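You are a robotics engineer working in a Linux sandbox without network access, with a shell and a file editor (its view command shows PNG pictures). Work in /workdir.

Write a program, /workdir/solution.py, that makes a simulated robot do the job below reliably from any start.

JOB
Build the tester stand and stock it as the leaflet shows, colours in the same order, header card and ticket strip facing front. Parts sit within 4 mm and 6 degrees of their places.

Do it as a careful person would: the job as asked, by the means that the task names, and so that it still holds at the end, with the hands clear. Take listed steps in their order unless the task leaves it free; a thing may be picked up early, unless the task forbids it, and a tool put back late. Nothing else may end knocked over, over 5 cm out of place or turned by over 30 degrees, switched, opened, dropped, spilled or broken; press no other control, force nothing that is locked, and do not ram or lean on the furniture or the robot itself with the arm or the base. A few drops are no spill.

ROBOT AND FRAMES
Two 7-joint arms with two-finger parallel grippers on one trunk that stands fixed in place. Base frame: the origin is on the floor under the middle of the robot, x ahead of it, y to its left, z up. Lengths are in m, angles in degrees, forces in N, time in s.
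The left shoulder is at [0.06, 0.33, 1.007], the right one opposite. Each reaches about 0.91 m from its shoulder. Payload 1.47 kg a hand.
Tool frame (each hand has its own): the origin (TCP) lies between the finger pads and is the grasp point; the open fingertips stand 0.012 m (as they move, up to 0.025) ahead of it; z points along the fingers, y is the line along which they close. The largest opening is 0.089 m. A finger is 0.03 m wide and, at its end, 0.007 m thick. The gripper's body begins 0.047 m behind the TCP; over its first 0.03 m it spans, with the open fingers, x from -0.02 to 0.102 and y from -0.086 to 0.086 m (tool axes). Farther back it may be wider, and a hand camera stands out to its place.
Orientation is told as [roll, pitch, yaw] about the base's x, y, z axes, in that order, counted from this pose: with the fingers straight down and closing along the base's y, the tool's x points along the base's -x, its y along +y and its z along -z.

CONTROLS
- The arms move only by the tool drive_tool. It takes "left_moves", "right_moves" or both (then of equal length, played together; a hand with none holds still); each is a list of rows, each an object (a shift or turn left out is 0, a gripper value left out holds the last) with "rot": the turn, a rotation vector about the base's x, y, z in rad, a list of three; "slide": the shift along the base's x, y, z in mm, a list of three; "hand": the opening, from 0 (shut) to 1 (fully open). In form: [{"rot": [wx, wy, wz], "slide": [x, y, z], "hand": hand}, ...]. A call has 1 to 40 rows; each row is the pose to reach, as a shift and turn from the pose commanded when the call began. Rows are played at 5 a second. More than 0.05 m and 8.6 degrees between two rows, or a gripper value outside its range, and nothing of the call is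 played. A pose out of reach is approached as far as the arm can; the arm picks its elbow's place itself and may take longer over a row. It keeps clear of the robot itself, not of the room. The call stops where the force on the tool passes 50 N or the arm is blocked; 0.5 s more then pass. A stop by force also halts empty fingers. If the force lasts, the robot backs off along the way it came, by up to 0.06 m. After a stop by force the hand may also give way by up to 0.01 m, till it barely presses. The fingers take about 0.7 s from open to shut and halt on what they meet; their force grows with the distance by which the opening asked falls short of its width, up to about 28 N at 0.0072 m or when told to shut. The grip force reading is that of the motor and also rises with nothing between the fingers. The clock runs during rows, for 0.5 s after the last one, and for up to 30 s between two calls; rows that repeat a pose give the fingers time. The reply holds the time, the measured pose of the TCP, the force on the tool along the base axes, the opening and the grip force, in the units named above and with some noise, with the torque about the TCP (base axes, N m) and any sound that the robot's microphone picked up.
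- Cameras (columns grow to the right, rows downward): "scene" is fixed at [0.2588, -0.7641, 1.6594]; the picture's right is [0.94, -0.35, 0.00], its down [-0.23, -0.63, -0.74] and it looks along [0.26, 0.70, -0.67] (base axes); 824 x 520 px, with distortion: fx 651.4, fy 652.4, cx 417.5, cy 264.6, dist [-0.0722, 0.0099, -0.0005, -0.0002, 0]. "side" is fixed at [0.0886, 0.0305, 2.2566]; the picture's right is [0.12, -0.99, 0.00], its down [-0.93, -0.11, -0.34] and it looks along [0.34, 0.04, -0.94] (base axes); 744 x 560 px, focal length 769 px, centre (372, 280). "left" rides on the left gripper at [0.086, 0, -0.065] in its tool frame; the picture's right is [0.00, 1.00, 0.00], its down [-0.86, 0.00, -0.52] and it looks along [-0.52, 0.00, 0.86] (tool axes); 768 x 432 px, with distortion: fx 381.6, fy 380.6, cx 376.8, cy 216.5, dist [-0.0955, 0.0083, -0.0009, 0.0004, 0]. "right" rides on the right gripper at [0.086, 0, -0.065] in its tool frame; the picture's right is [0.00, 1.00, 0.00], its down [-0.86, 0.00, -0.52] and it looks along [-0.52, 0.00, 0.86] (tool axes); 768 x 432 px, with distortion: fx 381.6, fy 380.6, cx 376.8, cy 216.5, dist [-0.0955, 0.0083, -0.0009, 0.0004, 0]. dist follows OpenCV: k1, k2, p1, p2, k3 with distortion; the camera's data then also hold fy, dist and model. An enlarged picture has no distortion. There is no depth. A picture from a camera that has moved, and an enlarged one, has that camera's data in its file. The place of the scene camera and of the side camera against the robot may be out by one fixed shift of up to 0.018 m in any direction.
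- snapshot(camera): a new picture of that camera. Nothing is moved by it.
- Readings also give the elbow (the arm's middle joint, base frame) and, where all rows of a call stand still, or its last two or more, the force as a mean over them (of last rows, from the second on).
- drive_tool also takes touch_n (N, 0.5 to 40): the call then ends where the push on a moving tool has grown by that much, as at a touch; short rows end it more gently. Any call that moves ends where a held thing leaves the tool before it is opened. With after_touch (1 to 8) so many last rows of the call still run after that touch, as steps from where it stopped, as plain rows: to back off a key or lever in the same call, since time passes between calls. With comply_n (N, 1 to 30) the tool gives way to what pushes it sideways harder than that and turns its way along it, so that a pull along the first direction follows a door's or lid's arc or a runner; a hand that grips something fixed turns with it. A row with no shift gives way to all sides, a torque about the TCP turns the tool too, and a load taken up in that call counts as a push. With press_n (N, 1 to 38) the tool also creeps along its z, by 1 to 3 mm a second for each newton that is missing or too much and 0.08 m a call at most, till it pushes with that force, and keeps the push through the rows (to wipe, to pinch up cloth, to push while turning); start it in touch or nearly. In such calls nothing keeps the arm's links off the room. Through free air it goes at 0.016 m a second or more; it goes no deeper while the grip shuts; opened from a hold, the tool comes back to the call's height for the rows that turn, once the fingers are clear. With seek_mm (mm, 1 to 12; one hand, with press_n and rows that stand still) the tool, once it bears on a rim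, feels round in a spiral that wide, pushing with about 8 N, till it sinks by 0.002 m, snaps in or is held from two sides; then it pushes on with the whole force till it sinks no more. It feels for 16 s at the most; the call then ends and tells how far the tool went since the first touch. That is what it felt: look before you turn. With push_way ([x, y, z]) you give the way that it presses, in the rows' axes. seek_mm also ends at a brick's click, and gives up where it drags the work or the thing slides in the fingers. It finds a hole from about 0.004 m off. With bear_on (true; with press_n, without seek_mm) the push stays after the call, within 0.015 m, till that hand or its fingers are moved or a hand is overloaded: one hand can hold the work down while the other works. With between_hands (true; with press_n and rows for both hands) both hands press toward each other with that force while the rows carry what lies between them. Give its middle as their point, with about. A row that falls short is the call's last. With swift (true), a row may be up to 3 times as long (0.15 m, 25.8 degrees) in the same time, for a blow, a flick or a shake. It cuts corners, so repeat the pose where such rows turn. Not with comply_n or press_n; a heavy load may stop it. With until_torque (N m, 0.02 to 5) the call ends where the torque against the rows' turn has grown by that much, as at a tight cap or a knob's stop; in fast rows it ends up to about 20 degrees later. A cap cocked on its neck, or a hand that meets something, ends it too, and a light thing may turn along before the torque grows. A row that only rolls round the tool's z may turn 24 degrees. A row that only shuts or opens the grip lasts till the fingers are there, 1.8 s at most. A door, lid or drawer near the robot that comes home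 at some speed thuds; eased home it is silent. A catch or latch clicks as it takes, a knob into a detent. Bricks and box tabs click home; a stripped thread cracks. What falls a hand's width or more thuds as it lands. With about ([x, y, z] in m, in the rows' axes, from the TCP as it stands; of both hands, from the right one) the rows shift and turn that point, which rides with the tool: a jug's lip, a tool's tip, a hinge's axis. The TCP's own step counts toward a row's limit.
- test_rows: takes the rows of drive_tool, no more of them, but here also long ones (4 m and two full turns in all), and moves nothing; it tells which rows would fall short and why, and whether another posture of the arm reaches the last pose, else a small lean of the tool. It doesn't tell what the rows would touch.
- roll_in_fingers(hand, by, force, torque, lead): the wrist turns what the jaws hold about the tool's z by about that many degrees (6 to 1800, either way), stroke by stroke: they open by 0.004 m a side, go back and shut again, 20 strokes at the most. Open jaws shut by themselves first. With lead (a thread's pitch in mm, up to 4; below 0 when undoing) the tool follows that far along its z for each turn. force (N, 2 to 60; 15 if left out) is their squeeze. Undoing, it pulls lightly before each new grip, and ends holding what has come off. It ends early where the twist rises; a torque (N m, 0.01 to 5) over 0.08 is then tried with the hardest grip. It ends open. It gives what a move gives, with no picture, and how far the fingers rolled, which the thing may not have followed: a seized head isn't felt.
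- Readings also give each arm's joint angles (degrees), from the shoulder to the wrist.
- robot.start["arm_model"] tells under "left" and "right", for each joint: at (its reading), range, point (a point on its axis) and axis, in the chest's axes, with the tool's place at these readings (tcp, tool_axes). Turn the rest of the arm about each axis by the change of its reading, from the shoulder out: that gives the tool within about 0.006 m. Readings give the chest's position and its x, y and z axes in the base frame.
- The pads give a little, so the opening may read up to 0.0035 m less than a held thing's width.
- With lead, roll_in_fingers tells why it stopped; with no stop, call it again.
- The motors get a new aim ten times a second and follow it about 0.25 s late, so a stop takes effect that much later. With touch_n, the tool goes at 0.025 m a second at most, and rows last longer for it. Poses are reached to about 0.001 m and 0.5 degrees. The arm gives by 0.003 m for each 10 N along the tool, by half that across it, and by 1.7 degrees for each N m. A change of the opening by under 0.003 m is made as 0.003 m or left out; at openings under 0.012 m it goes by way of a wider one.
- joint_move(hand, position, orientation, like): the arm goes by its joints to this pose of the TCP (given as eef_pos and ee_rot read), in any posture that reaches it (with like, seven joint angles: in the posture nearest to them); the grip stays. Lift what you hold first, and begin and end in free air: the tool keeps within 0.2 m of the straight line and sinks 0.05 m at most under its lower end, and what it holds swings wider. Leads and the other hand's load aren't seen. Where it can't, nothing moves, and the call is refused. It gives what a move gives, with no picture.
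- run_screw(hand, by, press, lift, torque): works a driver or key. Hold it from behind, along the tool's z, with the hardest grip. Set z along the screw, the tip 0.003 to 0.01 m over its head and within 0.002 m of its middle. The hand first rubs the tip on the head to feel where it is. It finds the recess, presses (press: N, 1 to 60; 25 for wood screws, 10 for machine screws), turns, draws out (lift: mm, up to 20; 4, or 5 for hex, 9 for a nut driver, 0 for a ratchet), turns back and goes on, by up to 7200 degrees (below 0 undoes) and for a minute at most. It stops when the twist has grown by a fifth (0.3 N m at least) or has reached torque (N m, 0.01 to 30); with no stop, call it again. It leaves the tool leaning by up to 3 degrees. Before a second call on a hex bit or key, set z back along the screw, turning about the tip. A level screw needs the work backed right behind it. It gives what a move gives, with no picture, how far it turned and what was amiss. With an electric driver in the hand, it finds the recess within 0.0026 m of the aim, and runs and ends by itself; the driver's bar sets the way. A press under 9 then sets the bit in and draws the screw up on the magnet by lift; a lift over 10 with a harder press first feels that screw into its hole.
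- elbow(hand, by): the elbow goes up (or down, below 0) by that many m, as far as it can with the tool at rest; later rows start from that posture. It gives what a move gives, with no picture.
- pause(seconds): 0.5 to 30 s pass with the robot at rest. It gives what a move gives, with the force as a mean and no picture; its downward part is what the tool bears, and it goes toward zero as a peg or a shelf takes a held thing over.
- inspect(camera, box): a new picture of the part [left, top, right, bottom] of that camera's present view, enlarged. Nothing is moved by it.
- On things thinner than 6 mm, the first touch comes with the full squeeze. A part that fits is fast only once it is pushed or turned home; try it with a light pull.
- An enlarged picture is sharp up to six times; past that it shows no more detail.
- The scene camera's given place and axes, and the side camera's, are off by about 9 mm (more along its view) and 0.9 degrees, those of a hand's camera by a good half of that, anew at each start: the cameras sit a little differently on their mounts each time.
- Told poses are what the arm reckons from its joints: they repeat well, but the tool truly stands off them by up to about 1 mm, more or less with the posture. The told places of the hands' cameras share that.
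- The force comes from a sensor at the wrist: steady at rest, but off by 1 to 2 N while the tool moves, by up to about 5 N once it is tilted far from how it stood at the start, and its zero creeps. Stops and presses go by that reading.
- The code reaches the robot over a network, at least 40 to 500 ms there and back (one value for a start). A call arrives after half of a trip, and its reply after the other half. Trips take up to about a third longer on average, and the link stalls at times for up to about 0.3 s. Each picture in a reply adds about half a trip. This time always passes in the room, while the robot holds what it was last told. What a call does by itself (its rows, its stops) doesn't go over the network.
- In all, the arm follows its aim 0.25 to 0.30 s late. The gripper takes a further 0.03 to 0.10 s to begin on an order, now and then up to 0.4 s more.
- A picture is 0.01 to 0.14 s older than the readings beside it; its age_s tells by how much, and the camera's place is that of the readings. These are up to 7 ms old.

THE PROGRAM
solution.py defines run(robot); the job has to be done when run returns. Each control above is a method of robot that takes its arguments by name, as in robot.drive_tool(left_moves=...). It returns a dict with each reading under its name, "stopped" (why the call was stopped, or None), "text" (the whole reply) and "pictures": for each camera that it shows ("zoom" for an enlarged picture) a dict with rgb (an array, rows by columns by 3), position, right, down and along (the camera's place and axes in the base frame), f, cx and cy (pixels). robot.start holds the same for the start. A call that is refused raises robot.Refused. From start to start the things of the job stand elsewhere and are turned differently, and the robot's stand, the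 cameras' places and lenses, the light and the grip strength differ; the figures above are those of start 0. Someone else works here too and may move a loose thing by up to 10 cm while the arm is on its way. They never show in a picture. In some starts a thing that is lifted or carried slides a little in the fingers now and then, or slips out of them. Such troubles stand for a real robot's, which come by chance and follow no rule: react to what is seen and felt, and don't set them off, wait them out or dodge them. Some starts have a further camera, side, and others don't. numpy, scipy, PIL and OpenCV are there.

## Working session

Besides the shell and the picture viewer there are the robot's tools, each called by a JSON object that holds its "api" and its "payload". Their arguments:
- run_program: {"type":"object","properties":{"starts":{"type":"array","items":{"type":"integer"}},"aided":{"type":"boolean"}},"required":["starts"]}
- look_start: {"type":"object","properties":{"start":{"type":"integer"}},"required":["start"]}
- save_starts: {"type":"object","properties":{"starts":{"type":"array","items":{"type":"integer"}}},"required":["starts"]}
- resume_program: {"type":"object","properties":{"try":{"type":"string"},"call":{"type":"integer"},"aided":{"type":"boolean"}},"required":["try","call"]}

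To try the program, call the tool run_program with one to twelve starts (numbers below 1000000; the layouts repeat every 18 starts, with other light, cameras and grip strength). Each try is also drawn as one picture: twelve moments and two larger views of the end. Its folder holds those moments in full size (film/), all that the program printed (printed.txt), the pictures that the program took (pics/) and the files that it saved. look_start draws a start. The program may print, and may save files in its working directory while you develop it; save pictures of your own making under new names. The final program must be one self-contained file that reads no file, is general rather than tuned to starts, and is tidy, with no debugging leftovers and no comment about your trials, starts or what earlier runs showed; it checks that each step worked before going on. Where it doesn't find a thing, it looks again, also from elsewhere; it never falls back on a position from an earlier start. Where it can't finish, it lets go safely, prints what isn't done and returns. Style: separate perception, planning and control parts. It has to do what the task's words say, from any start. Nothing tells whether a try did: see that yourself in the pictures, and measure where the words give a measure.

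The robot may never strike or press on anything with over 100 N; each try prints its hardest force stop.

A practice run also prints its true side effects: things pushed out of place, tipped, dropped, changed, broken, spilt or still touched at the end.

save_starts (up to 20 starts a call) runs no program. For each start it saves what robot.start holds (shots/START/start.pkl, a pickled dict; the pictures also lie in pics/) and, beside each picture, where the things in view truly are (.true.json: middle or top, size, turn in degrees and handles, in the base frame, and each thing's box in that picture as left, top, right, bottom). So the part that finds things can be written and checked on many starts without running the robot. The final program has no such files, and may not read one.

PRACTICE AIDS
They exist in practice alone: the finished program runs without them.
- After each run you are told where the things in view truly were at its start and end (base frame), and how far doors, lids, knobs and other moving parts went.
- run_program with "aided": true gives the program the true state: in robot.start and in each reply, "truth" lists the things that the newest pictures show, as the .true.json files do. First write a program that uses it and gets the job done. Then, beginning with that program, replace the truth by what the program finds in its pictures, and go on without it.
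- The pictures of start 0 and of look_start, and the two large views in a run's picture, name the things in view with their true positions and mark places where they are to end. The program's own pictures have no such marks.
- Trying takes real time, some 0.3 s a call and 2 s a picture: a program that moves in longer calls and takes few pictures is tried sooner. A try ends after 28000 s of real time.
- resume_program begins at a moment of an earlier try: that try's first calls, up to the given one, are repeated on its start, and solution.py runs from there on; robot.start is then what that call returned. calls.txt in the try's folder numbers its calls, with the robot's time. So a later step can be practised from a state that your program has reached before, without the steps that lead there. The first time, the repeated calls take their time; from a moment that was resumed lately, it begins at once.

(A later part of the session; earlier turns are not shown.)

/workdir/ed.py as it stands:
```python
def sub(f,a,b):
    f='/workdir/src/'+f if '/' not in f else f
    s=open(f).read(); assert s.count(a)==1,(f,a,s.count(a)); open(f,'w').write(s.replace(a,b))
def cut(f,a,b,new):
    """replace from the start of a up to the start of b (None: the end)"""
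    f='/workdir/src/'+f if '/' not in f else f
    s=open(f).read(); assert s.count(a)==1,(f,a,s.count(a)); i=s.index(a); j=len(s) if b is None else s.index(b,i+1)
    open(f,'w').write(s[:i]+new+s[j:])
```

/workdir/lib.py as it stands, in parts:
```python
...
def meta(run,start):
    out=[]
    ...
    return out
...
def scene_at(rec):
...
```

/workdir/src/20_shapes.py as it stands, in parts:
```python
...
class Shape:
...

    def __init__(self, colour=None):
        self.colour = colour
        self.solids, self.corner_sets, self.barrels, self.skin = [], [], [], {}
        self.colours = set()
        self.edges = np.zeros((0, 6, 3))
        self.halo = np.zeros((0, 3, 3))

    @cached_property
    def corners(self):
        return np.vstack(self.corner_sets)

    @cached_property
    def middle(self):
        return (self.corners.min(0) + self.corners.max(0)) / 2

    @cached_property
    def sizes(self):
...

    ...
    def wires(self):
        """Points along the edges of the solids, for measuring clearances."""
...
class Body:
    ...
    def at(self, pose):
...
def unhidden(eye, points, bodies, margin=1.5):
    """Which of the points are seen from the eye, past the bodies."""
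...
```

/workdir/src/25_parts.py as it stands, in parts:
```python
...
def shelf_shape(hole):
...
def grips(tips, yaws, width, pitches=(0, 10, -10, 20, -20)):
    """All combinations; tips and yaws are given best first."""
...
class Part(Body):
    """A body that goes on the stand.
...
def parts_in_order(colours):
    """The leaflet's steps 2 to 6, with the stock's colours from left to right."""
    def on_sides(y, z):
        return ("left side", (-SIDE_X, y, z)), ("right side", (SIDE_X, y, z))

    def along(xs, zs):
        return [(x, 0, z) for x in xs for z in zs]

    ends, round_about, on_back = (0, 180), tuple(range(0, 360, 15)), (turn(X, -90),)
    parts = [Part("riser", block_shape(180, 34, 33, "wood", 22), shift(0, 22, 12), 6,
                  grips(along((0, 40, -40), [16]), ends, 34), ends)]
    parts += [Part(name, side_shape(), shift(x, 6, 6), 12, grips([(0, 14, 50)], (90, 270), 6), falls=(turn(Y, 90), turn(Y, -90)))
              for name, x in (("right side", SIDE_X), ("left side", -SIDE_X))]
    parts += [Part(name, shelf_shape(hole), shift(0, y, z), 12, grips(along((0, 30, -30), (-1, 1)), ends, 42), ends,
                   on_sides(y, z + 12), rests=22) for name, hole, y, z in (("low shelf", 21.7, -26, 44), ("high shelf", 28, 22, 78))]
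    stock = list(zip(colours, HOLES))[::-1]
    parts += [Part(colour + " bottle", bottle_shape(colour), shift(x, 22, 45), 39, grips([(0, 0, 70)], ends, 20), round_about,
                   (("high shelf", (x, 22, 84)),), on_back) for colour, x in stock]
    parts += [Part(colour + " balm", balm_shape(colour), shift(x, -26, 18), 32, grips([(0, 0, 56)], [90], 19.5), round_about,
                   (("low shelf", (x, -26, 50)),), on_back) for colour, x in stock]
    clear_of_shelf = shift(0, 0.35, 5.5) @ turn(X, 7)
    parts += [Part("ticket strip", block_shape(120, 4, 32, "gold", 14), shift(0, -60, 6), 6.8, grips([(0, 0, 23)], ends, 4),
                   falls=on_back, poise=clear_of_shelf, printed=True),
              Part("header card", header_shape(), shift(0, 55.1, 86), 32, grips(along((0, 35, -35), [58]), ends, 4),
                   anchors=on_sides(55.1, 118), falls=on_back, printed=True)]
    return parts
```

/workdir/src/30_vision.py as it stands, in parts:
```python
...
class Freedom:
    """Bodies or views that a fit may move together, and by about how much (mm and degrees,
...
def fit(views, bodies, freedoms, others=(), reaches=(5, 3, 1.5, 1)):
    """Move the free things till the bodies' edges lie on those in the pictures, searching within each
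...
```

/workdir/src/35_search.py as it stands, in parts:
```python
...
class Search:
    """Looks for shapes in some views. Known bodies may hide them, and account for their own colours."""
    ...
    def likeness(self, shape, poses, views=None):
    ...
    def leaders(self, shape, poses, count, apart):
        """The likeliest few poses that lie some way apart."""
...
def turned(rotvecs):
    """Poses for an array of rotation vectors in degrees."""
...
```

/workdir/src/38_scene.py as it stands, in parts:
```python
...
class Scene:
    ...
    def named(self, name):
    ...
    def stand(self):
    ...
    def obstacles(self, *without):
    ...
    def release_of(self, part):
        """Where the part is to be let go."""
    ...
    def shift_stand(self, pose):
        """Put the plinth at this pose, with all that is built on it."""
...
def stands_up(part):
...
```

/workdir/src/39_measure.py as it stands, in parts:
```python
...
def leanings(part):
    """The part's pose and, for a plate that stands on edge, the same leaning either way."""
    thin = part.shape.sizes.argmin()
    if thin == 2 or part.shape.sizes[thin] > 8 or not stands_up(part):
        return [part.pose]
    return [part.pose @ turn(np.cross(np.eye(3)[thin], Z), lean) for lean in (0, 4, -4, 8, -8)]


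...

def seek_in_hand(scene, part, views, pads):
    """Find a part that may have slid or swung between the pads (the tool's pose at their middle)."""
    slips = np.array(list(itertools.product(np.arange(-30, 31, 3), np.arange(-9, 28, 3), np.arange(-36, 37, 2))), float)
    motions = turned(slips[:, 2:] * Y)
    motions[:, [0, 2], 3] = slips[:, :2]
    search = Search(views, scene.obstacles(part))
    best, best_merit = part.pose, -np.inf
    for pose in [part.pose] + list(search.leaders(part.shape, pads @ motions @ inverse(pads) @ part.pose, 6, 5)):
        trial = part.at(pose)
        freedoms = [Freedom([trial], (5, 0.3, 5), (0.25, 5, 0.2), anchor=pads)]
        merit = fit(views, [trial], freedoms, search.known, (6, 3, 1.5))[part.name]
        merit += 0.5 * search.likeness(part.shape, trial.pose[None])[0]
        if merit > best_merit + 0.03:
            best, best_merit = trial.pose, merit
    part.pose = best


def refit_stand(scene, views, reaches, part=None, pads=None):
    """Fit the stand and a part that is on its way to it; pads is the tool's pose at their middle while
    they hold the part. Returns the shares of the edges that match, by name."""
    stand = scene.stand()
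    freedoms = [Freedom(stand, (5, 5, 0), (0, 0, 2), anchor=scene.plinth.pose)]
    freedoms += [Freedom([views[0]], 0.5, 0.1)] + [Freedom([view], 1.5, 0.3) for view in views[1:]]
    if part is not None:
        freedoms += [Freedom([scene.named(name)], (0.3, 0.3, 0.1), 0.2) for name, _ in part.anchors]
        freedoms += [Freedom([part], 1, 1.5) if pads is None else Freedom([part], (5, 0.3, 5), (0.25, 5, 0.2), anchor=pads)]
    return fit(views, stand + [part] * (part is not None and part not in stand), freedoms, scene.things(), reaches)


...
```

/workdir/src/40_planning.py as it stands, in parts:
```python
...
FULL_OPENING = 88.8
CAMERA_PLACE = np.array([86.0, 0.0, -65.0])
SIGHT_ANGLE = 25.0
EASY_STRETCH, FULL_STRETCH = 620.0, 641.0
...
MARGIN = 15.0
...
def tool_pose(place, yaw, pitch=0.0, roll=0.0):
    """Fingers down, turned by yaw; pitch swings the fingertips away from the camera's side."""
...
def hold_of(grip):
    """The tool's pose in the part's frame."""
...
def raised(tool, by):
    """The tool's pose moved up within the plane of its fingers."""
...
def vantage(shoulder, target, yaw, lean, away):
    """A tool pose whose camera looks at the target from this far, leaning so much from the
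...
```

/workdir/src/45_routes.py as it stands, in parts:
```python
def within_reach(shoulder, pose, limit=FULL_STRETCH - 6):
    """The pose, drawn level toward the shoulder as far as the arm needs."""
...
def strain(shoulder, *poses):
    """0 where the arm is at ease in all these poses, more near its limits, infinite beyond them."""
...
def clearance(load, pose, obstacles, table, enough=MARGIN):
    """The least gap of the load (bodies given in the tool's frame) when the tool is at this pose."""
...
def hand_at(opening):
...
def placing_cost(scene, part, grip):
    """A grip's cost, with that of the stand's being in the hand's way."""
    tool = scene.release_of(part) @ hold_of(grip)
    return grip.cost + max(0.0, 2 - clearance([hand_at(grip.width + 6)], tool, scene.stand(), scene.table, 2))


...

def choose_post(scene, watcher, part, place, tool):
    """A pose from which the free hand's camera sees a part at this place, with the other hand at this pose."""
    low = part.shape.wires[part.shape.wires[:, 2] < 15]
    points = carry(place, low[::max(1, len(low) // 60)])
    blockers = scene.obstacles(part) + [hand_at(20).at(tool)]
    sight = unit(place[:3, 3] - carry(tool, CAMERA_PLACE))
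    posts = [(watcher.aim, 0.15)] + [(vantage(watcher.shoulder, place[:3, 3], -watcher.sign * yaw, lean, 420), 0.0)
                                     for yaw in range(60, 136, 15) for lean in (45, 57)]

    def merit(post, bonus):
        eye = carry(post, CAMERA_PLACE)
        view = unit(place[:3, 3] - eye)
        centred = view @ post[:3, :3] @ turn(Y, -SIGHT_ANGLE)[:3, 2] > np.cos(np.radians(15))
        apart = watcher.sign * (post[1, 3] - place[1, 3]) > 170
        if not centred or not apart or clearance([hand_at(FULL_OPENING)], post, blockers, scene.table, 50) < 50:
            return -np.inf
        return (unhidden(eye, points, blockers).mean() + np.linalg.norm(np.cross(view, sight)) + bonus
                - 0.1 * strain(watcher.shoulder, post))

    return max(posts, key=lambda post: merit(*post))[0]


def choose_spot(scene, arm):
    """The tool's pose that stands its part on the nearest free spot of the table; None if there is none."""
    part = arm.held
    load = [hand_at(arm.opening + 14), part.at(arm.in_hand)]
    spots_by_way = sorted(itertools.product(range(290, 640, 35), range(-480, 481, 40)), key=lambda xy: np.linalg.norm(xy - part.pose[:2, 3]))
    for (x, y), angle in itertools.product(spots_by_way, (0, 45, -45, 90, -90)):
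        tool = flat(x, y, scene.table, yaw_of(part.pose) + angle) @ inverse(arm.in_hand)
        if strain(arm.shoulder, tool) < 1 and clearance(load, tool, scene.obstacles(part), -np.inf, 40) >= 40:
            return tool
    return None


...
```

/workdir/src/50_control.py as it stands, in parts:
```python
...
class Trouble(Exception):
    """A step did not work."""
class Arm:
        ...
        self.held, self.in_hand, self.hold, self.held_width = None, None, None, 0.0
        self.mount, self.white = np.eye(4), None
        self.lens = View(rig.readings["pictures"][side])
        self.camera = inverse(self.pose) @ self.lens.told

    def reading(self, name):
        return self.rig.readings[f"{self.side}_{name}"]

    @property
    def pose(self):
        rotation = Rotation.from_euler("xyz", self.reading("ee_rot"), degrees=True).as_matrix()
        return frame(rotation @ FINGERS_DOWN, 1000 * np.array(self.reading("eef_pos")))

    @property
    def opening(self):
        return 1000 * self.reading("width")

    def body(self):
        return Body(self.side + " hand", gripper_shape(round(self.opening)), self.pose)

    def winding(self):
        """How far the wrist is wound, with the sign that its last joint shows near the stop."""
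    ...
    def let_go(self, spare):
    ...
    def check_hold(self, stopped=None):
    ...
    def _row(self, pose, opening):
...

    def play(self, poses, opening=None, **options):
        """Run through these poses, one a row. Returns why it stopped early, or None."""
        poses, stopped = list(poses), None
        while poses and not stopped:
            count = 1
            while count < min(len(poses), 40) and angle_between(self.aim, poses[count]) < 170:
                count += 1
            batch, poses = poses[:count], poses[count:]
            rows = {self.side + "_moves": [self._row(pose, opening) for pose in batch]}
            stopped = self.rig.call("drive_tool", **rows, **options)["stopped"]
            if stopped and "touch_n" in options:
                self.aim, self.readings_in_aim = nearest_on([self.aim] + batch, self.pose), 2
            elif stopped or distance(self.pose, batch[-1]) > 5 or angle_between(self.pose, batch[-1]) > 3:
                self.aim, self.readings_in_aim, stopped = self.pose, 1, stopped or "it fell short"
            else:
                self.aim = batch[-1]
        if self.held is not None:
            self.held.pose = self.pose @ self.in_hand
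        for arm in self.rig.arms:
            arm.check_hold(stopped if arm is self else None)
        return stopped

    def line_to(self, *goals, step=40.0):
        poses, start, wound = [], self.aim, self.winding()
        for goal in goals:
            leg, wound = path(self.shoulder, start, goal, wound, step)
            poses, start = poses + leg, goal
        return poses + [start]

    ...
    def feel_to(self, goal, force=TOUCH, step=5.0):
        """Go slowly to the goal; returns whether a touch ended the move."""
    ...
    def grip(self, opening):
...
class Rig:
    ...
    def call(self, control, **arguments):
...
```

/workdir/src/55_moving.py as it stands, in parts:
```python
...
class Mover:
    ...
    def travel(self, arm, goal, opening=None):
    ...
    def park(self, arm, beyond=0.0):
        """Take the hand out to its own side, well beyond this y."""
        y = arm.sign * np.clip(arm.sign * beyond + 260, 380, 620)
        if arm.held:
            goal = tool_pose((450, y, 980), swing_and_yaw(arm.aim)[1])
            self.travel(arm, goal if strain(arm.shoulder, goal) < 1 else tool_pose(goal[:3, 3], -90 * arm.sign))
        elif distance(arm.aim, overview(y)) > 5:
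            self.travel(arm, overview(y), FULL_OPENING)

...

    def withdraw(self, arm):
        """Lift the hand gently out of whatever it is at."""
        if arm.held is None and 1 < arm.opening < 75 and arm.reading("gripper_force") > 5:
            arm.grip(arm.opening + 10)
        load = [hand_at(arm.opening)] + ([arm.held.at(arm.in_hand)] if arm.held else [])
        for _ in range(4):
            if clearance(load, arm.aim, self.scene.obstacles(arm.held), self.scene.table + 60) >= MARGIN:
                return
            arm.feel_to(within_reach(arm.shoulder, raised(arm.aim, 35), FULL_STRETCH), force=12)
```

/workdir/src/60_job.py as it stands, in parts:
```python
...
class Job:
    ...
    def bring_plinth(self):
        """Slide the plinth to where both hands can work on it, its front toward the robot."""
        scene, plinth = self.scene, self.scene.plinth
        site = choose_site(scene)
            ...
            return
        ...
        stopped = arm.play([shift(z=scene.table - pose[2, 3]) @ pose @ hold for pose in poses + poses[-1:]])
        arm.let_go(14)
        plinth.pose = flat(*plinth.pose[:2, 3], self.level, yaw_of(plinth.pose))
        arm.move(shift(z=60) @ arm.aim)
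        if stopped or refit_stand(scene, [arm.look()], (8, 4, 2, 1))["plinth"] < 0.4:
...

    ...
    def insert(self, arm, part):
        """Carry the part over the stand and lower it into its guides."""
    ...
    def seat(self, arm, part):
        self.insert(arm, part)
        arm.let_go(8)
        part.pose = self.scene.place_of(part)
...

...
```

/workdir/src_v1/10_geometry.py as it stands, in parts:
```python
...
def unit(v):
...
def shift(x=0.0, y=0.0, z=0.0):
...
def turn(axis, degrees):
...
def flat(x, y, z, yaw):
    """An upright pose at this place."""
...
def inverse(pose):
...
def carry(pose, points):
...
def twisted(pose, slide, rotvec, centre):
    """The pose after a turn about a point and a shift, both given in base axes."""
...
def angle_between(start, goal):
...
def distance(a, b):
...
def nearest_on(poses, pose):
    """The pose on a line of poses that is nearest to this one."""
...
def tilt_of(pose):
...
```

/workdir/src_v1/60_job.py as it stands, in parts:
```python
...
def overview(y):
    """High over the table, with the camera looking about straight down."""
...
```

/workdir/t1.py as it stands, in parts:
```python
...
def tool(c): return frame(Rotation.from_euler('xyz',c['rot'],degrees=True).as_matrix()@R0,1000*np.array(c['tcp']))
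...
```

```bash
cd /workdir && python3 - <<'EOF'
from ed import *
cut('45_routes.py','def choose_post(','def choose_spot(','''def side_posts(arm, target):
    """Poses from which the arm's camera sees the target from its own side. From far to the front
    it looks sidelong, since the wrist does not wind that far."""
    for yaw, lean, away in itertools.product(range(30, 151, 15), (45, 57), (360, 420)):
        post = vantage(arm.shoulder, target, -arm.sign * yaw, lean, away)
        yield twisted(post, 0, np.radians(-arm.sign * max(0, 60 - yaw)) * Z, carry(post, CAMERA_PLACE))


def choose_post(scene, watcher, part, place, tool):
    """A pose from which the free hand's camera sees a part at this place, with the other hand at this pose.
    It should show the part's foot, from another side than the other camera, and a plate's face."""
    low = part.shape.wires[part.shape.wires[:, 2] < 15]
    points, target = carry(place, low[::max(1, len(low) // 60)]), place[:3, 3]
    blockers = scene.obstacles(part) + [hand_at(20).at(tool)]
    sight = unit(target - carry(tool, CAMERA_PLACE))

    def merit(post):
        eye = carry(post, CAMERA_PLACE)
        view = unit(target - eye)
        up, aside, ahead = view @ (post @ turn(Y, -SIGHT_ANGLE))[:3, :3]
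        apart = watcher.sign * (post[1, 3] - target[1]) > 130 and np.linalg.norm(post[:2, 3] - target[:2]) > 170
        if abs(up) > 0.25 * ahead or abs(aside) > 0.55 * ahead or not apart:
            return -np.inf
        if clearance([hand_at(FULL_OPENING)], post, blockers, scene.table, 50) < 50:
            return -np.inf
        facing = min(abs(view @ tool[:3, 1]), 0.5) if part.shape.stands_on_edge else 0.0
        return (unhidden(eye, points, blockers).mean() + np.linalg.norm(np.cross(view, sight)) + 2 * facing
                - 0.3 * abs(aside) - 0.1 * strain(watcher.shoulder, post) + 0.15 * (post is watcher.aim))

    return max([watcher.aim, *side_posts(watcher, target)], key=merit)


''')
sub('20_shapes.py','''    @cached_property
    def radius(self):''','''    @property
    def stands_on_edge(self):
        return self.sizes[:2].min() < 8

    @cached_property
    def radius(self):''')
sub('39_measure.py','''    thin = part.shape.sizes.argmin()
    if thin == 2 or part.shape.sizes[thin] > 8 or not stands_up(part):
        return [part.pose]
    return [part.pose @ turn(np.cross(np.eye(3)[thin], Z), lean) for lean in (0, 4, -4, 8, -8)]''','''    if not part.shape.stands_on_edge or not stands_up(part):
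        return [part.pose]
    foot = np.eye(3)[part.shape.sizes[:2].argmax()]
    return [part.pose @ turn(foot, lean) for lean in (0, 4, -4, 8, -8)]''')
cut('39_measure.py','def seek_in_hand(','def refit_stand(','''def seek_in_hand(scene, part, views, pads):
    """Find a part that may have slid or swung between the pads (the tool's pose at their middle).
    The farther it would have moved, the better the pictures have to bear that out."""
    slips = np.array(list(itertools.product(np.arange(-18, 19, 3), np.arange(-6, 22, 3), np.arange(-30, 31, 2))), float)
    motions = turned(slips[:, 2:] * Y)
    motions[:, [0, 2], 3] = slips[:, :2]
    search = Search(views, scene.obstacles(part))
    sunk = [pads @ shift(z=by) @ inverse(pads) @ part.pose for by in (0, 5, 10)]

    def settle(pose):
        trial = part.at(pose)
        freedoms = [Freedom([trial], (4, 0.3, 4), (0.25, 3, 0.2), anchor=pads)]
        share = fit(views, [trial], freedoms, search.known, (5, 3, 1.5))[part.name]
        slip = inverse(pads) @ trial.pose @ inverse(part.pose) @ pads
        doubt = 0.006 * (abs(slip[0, 3]) + tilt_of(slip)) + 0.002 * abs(slip[2, 3])
        return share + 0.5 * search.likeness(part.shape, trial.pose[None])[0] - doubt, trial.pose

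    poses = sunk + list(search.leaders(part.shape, pads @ motions @ inverse(pads) @ part.pose, 4, 5))
    part.pose = max(map(settle, poses), key=lambda option: option[0])[1]


''')
sub('25_parts.py','for x in xs for z in zs]','for z in zs for x in xs]')
cut('25_parts.py','    parts += [Part(name, shelf_shape(hole)','    stock = list','''    parts += [Part(name, shelf_shape(hole), shift(0, y, z), 12, grips(along((0, 30, -30), (deep, 1)), ends, 42), ends,
                   on_sides(y, z + 12), rests=22)
              for name, hole, y, z, deep in (("low shelf", 21.7, -26, 44, -5.5), ("high shelf", 28, 22, 78, -9))]
''')
sub('25_parts.py','grips([(0, 0, 23)], ends, 4)','grips([(0, 0, 19)], ends, 4)')
sub('25_parts.py','grips([(0, 0, 70)], ends, 20)','grips([(0, 0, 69)], ends, 20)')
sub('45_routes.py','''    return grip.cost + max(0.0, 2 - clearance([hand_at(grip.width + 6)], tool, scene.stand(), scene.table, 2))
''','''    return grip.cost + max(0.0, 1 - clearance([hand_at(grip.width + 4)], tool, scene.stand(), scene.table, 1))


def release_spare(scene, arm):
    """How much wider the fingers open to let go, given the room beside them. Nearly shut, they cannot open by little."""
    roomy = clearance([hand_at(arm.opening + 8)], arm.pose, scene.stand(), scene.table, 1) > 0
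    return 8 if roomy or arm.opening < 12 else 4
''')
sub('60_job.py','''        self.insert(arm, part)
        arm.let_go(8)''','''        self.insert(arm, part)
        arm.let_go(release_spare(self.scene, arm))''')
cut('50_control.py','    def play(self','    def line_to','''    def play(self, poses, opening=None, **options):
        """Run through these poses, one a row. Returns why it was stopped early, or None."""
        poses, stopped, short = list(poses), None, False
        while poses and not stopped and not short:
            count = 1
            while count < min(len(poses), 40) and angle_between(self.aim, poses[count]) < 170:
                count += 1
            batch, poses = poses[:count], poses[count:]
            rows = {self.side + "_moves": [self._row(pose, opening) for pose in batch]}
            stopped = self.rig.call("drive_tool", **rows, **options)["stopped"]
            short = not stopped and (distance(self.pose, batch[-1]) > 5 or angle_between(self.pose, batch[-1]) > 3)
            if stopped and "touch_n" in options:
                self.aim, self.readings_in_aim = nearest_on([self.aim] + batch, self.pose), 2
            elif stopped or short:
                self.aim, self.readings_in_aim = self.pose, 1
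            else:
                self.aim = batch[-1]
        if self.held is not None:
            self.held.pose = self.pose @ self.in_hand
        for arm in self.rig.arms:
            arm.check_hold(stopped if arm is self else None)
        if short:
            raise Trouble(f"the {self.side} arm fell short")
        return stopped

''')
EOF
cat > t18.py <<'EOF'
from lib import *
import time
M=meta(19,5); rec=[r for r in M if r['n']==400][0]
class A: pass
for site in (flat(400,60,740,-90),flat(430,-43,740,-90),flat(400,-60,740,-90),flat(430,90,740,-90)):
  sc=scene_at(rec); sc.shift_stand(site); print(site[:2,3])
  for name in('ticket strip','header card','left side','red balm','low shelf'):
    for sign in (1,-1):
        w=A(); w.sign=sign; w.shoulder=np.array([60,330*sign,1007.]); w.aim=overview(380*sign)
        part=sc.named(name); place=shift(z=part.entry+4)@sc.release_of(part)
        g=min(part.grips,key=lambda g:g.cost+strain(w.shoulder*(1,-1,1),place@hold_of(g)))
        t=time.time(); post=choose_post(sc,w,part,place,place@hold_of(g))
        v=unit(place[:3,3]-carry(post,CAMERA_PLACE))
        print('  ',name,sign,post[:3,3].round(),'view',v,'wind %.0f'%winding(w.shoulder,post),'%.2fs'%(time.time()-t))
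EOF
python3 t18.py
```

```text
[400.  60.]
   ticket strip 1 [513. 233. 981.] view [-0.59 -0.59 -0.54] wind 45 0.03s
   ticket strip -1 [ 340. -135.  949.] view [ 0.    0.84 -0.54] wind -103 0.03s
   header card 1 [ 593.  197. 1049.] view [-0.59 -0.59 -0.54] wind 49 0.03s
   header card -1 [ 604. -137. 1079.] view [-0.53  0.65 -0.54] wind -50 0.04s
   left side 1 [503. 330. 949.] view [-0.42 -0.73 -0.54] wind 47 0.02s
   left side -1 [ 406.  -32. 1027.] view [ 0.    0.71 -0.71] wind -122 0.04s
   red balm 1 [424. 320. 981.] view [-0.22 -0.81 -0.54] wind 59 0.03s
   red balm -1 [ 471.  -36. 1059.] view [-0.35  0.61 -0.71] wind -86 0.03s
   low shelf 1 [277. 228. 987.] view [ 0.42 -0.73 -0.54] wind 116 0.03s
   low shelf -1 [ 311. -177. 1019.] view [ 0.22  0.81 -0.54] wind -112 0.04s
[430. -43.]
   ticket strip 1 [543. 130. 981.] view [-0.59 -0.59 -0.54] wind 56 0.03s
   ticket strip -1 [ 273. -211.  949.] view [ 0.42  0.73 -0.54] wind -122 0.03s
   header card 1 [ 608.  107. 1049.] view [-0.55 -0.63 -0.55] wind 54 0.03s
   header card -1 [ 607. -192. 1051.] view [-0.55  0.63 -0.56] wind -46 0.04s
   left side 1 [533. 227. 949.] view [-0.42 -0.73 -0.54] wind 59 0.03s
   left side -1 [615. -97. 989.] view [-0.64  0.5  -0.57] wind -39 0.04s
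   red balm 1 [454. 217. 981.] view [-0.22 -0.81 -0.54] wind 73 0.03s
   red balm -1 [ 307. -140.  981.] view [ 0.42  0.73 -0.54] wind -143 0.03s
   low shelf 1 [ 282.  169. 1019.] view [ 0.42 -0.73 -0.54] wind 137 0.04s
   low shelf -1 [ 341. -280. 1019.] view [ 0.22  0.81 -0.54] wind -88 0.04s
[400. -60.]
   ticket strip 1 [513. 113. 981.] view [-0.59 -0.59 -0.54] wind 58 0.03s
   ticket strip -1 [ 340. -255.  949.] view [ 0.    0.84 -0.54] wind -79 0.03s
   header card 1 [ 586.   84. 1048.] view [-0.57 -0.61 -0.54] wind 58 0.03s
   header card -1 [ 600. -253. 1086.] view [-0.52  0.64 -0.56] wind -39 0.03s
   left side 1 [503. 210. 949.] view [-0.42 -0.73 -0.54] wind 61 0.02s
   left side -1 [544. -96. 949.] view [-0.59  0.59 -0.54] wind -59 0.03s
   red balm 1 [424. 200. 981.] view [-0.22 -0.81 -0.54] wind 76 0.03s
   red balm -1 [ 277. -157.  981.] view [ 0.42  0.73 -0.54] wind -142 0.03s
   low shelf 1 [ 572.   80. 1022.] view [-0.69 -0.46 -0.56] wind 44 0.04s
   low shelf -1 [ 311. -297. 1019.] view [ 0.22  0.81 -0.54] wind -82 0.03s
[430.  90.]
   ticket strip 1 [508. 228. 949.] view [-0.59 -0.59 -0.54] wind 46 0.03s
   ticket strip -1 [ 370. -105.  949.] view [ 0.    0.84 -0.54] wind -107 0.03s
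   header card 1 [ 606.  237. 1053.] view [-0.54 -0.62 -0.57] wind 42 0.03s
   header card -1 [ 622. -119. 1076.] view [-0.5   0.68 -0.53] wind -49 0.04s
   left side 1 [533. 360. 949.] view [-0.42 -0.73 -0.54] wind 45 0.03s
   left side -1 [ 436.   -2. 1027.] view [ 0.    0.71 -0.71] wind -123 0.04s
   red balm 1 [454. 350. 981.] view [-0.22 -0.81 -0.54] wind 56 0.03s
   red balm -1 [ 501.   -6. 1059.] view [-0.35  0.61 -0.71] wind -87 0.03s
   low shelf 1 [ 282.  302. 1019.] view [ 0.42 -0.73 -0.54] wind 91 0.04s
   low shelf -1 [ 341. -147. 1019.] view [ 0.22  0.81 -0.54] wind -118 0.04s
```

```bash
cd /workdir && python3 - <<'EOF'
from ed import *
sub('45_routes.py','itertools.product(range(30, 151, 15), (45, 57), (360, 420))','itertools.product(range(40, 141, 10), (45, 55, 65), (370, 430))')
cut('45_routes.py','        facing = min(','    return max([watcher.aim','''        facing = min(abs(view @ tool[:3, 1]), 0.4) if part.shape.stands_on_edge else 0.0
        return (unhidden(eye, points, blockers).mean() * (1 + 3 * facing) + np.linalg.norm(np.cross(view, sight))
                - 0.3 * abs(aside) - 0.1 * strain(watcher.shoulder, post) + 0.15 * (post is watcher.aim))

''')
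EOF
python3 t18.py | grep -v "low shelf"
```

```text
[400.  60.]
   ticket strip 1 [301. 284. 924.] view [ 0.16 -0.89 -0.42] wind 73 0.08s
   ticket strip -1 [124. -74. 996.] view [ 0.63  0.53 -0.57] wind 151 0.07s
   header card 1 [ 605.  223. 1032.] view [-0.63 -0.63 -0.46] wind 35 0.08s
   header card -1 [ 599. -118. 1023.] view [-0.57  0.7  -0.42] wind -57 0.09s
   left side 1 [520. 359. 924.] view [-0.45 -0.78 -0.42] wind 43 0.06s
   left side -1 [ 406.  -39. 1034.] view [ 0.    0.71 -0.71] wind -121 0.08s
   red balm 1 [452. 346. 956.] view [-0.31 -0.85 -0.42] wind 50 0.06s
   red balm -1 [ 443.  -57. 1066.] view [-0.24  0.66 -0.71] wind -95 0.07s
[430. -43.]
   ticket strip 1 [331. 181. 924.] view [ 0.16 -0.89 -0.42] wind 98 0.08s
   ticket strip -1 [ 336. -236.  961.] view [ 0.14  0.81 -0.57] wind -94 0.07s
   header card 1 [ 624.  134. 1027.] view [-0.6  -0.67 -0.44] wind 39 0.08s
   header card -1 [ 626. -287. 1050.] view [-0.49  0.76 -0.43] wind -35 0.09s
   left side 1 [550. 256. 924.] view [-0.45 -0.78 -0.42] wind 54 0.06s
   left side -1 [ 436. -142. 1034.] view [ 0.    0.71 -0.71] wind -105 0.08s
   red balm 1 [501. 294. 981.] view [-0.31 -0.85 -0.42] wind 57 0.06s
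   red balm -1 [ 473. -160. 1066.] view [-0.24  0.66 -0.71] wind -82 0.07s
[400. -60.]
   ticket strip 1 [124.  74. 996.] view [ 0.63 -0.53 -0.57] wind -151 0.07s
   ticket strip -1 [ 306. -253.  961.] view [ 0.14  0.81 -0.57] wind -89 0.07s
   header card 1 [ 605.  110. 1025.] view [-0.63 -0.65 -0.43] wind 44 0.08s
   header card -1 [ 608. -296. 1051.] view [-0.52  0.74 -0.43] wind -36 0.08s
   left side 1 [520. 239. 924.] view [-0.45 -0.78 -0.42] wind 55 0.05s
   left side -1 [ 406. -159. 1034.] view [ 0.    0.71 -0.71] wind -104 0.08s
   red balm 1 [452. 226. 956.] view [-0.31 -0.85 -0.42] wind 64 0.06s
   red balm -1 [ 443. -177. 1066.] view [-0.24  0.66 -0.71] wind -80 0.07s
[430.  90.]
   ticket strip 1 [257. 287. 924.] view [ 0.45 -0.78 -0.42] wind 81 0.07s
   ticket strip -1 [154. -44. 996.] view [ 0.63  0.53 -0.57] wind 160 0.07s
   header card 1 [ 613.  275. 1028.] view [-0.53 -0.72 -0.44] wind 40 0.09s
   header card -1 [ 642. -150. 1042.] view [-0.56  0.72 -0.42] wind -32 0.09s
   left side 1 [550. 389. 924.] view [-0.45 -0.78 -0.42] wind 41 0.06s
   left side -1 [ 436.   -9. 1034.] view [ 0.    0.71 -0.71] wind -122 0.08s
   red balm 1 [482. 376. 956.] view [-0.31 -0.85 -0.42] wind 48 0.06s
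   red balm -1 [ 473.  -27. 1066.] view [-0.24  0.66 -0.71] wind -97 0.07s
```

```bash
cd /workdir && python3 - <<'EOF'
from ed import *
sub('45_routes.py','''        apart = watcher.sign * (post[1, 3] - target[1]) > 130 and np.linalg.norm(post[:2, 3] - target[:2]) > 170
''','''        apart = watcher.sign * (post[1, 3] - target[1]) > 170 and post[0, 3] > 220
''')
cut('45_routes.py','def side_posts(','def choose_post(','')
sub('45_routes.py','''    return max([watcher.aim, *side_posts(watcher, target)], key=merit)''','''    posts = [vantage(watcher.shoulder, target, -watcher.sign * yaw, lean, away)
             for yaw, lean, away in itertools.product(range(60, 141, 10), (45, 55, 65), (370, 430))]
    return max([watcher.aim] + posts, key=merit)''')
sub('45_routes.py','''        up, aside, ahead = view @ (post @ turn(Y, -SIGHT_ANGLE))[:3, :3]
''','''        centred = view @ (post @ turn(Y, -SIGHT_ANGLE))[:3, 2] > np.cos(np.radians(15))
''')
sub('45_routes.py','''        if abs(up) > 0.25 * ahead or abs(aside) > 0.55 * ahead or not apart:
            return -np.inf
        if clearance(''','''        if not centred or not apart or clearance(''')
sub('45_routes.py','- 0.3 * abs(aside) - 0.1','- 0.1')

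cut('55_moving.py','    def withdraw(',None,'''    def withdraw(self, arm):
        """Lift the hand gently out of whatever it is at."""
        if arm.held is None and 1 < arm.opening < 75 and arm.reading("gripper_force") > 5:
            arm.grip(arm.opening + 10)
        load = [hand_at(arm.opening)] + ([arm.held.at(arm.in_hand)] if arm.held else [])
        for _ in range(4):
            if clearance(load, arm.aim, self.scene.obstacles(arm.held), self.scene.table + 60) >= MARGIN:
                return
            arm.feel_to(within_reach(arm.shoulder, raised(arm.aim, 35), FULL_STRETCH), force=12)

    def get_clear(self):
        """Lift both hands and take them out to their sides. One may have to go before the other can."""
        for last in (False, True):
            for arm in sorted(self.rig.arms, key=lambda arm: -arm.sign * arm.aim[1, 3]):
                try:
                    self.withdraw(arm)
                    self.park(arm)
                except Trouble:
                    if last:
                        raise
''')
sub('55_moving.py','''            self.travel(arm, goal if strain(arm.shoulder, goal) < 1 else tool_pose(goal[:3, 3], -90 * arm.sign))
''','''            if distance(arm.aim, goal) > 5:
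                self.travel(arm, goal if strain(arm.shoulder, goal) < 1 else tool_pose(goal[:3, 3], -90 * arm.sign))
''')
sub('60_job.py','''                arm.let_go(14)
            self.mover.withdraw(arm)
        holder''','''                arm.let_go(14)
        self.mover.get_clear()
        holder''')
EOF
python3 t18.py | grep "strip\|header\|^\["; ./build.sh dev
```

```text
[400.  60.]
   ticket strip 1 [301. 284. 924.] view [ 0.16 -0.89 -0.42] wind 73 0.06s
   ticket strip -1 [ 306. -133.  961.] view [ 0.14  0.81 -0.57] wind -119 0.05s
   header card 1 [ 598.  237. 1024.] view [-0.57 -0.7  -0.42] wind 47 0.06s
   header card -1 [ 599. -118. 1023.] view [-0.57  0.7  -0.42] wind -57 0.06s
[430. -43.]
   ticket strip 1 [331. 181. 924.] view [ 0.16 -0.89 -0.42] wind 98 0.05s
   ticket strip -1 [ 336. -236.  961.] view [ 0.14  0.81 -0.57] wind -94 0.05s
   header card 1 [ 624.  134. 1027.] view [-0.6  -0.67 -0.44] wind 39 0.06s
   header card -1 [ 626. -287. 1050.] view [-0.49  0.76 -0.43] wind -35 0.07s
[400. -60.]
   ticket strip 1 [301. 164. 924.] view [ 0.16 -0.89 -0.42] wind 103 0.05s
   ticket strip -1 [ 306. -253.  961.] view [ 0.14  0.81 -0.57] wind -89 0.05s
   header card 1 [ 605.  110. 1025.] view [-0.63 -0.65 -0.43] wind 44 0.06s
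   header card -1 [ 608. -296. 1051.] view [-0.52  0.74 -0.43] wind -36 0.07s
[430.  90.]
   ticket strip 1 [257. 287. 924.] view [ 0.45 -0.78 -0.42] wind 81 0.06s
   ticket strip -1 [ 336. -103.  961.] view [ 0.14  0.81 -0.57] wind -122 0.05s
   header card 1 [ 613.  275. 1028.] view [-0.53 -0.72 -0.44] wind 40 0.09s
   header card -1 [ 642. -150. 1042.] view [-0.56  0.72 -0.42] wind -32 0.15s
2230 solution.py
```

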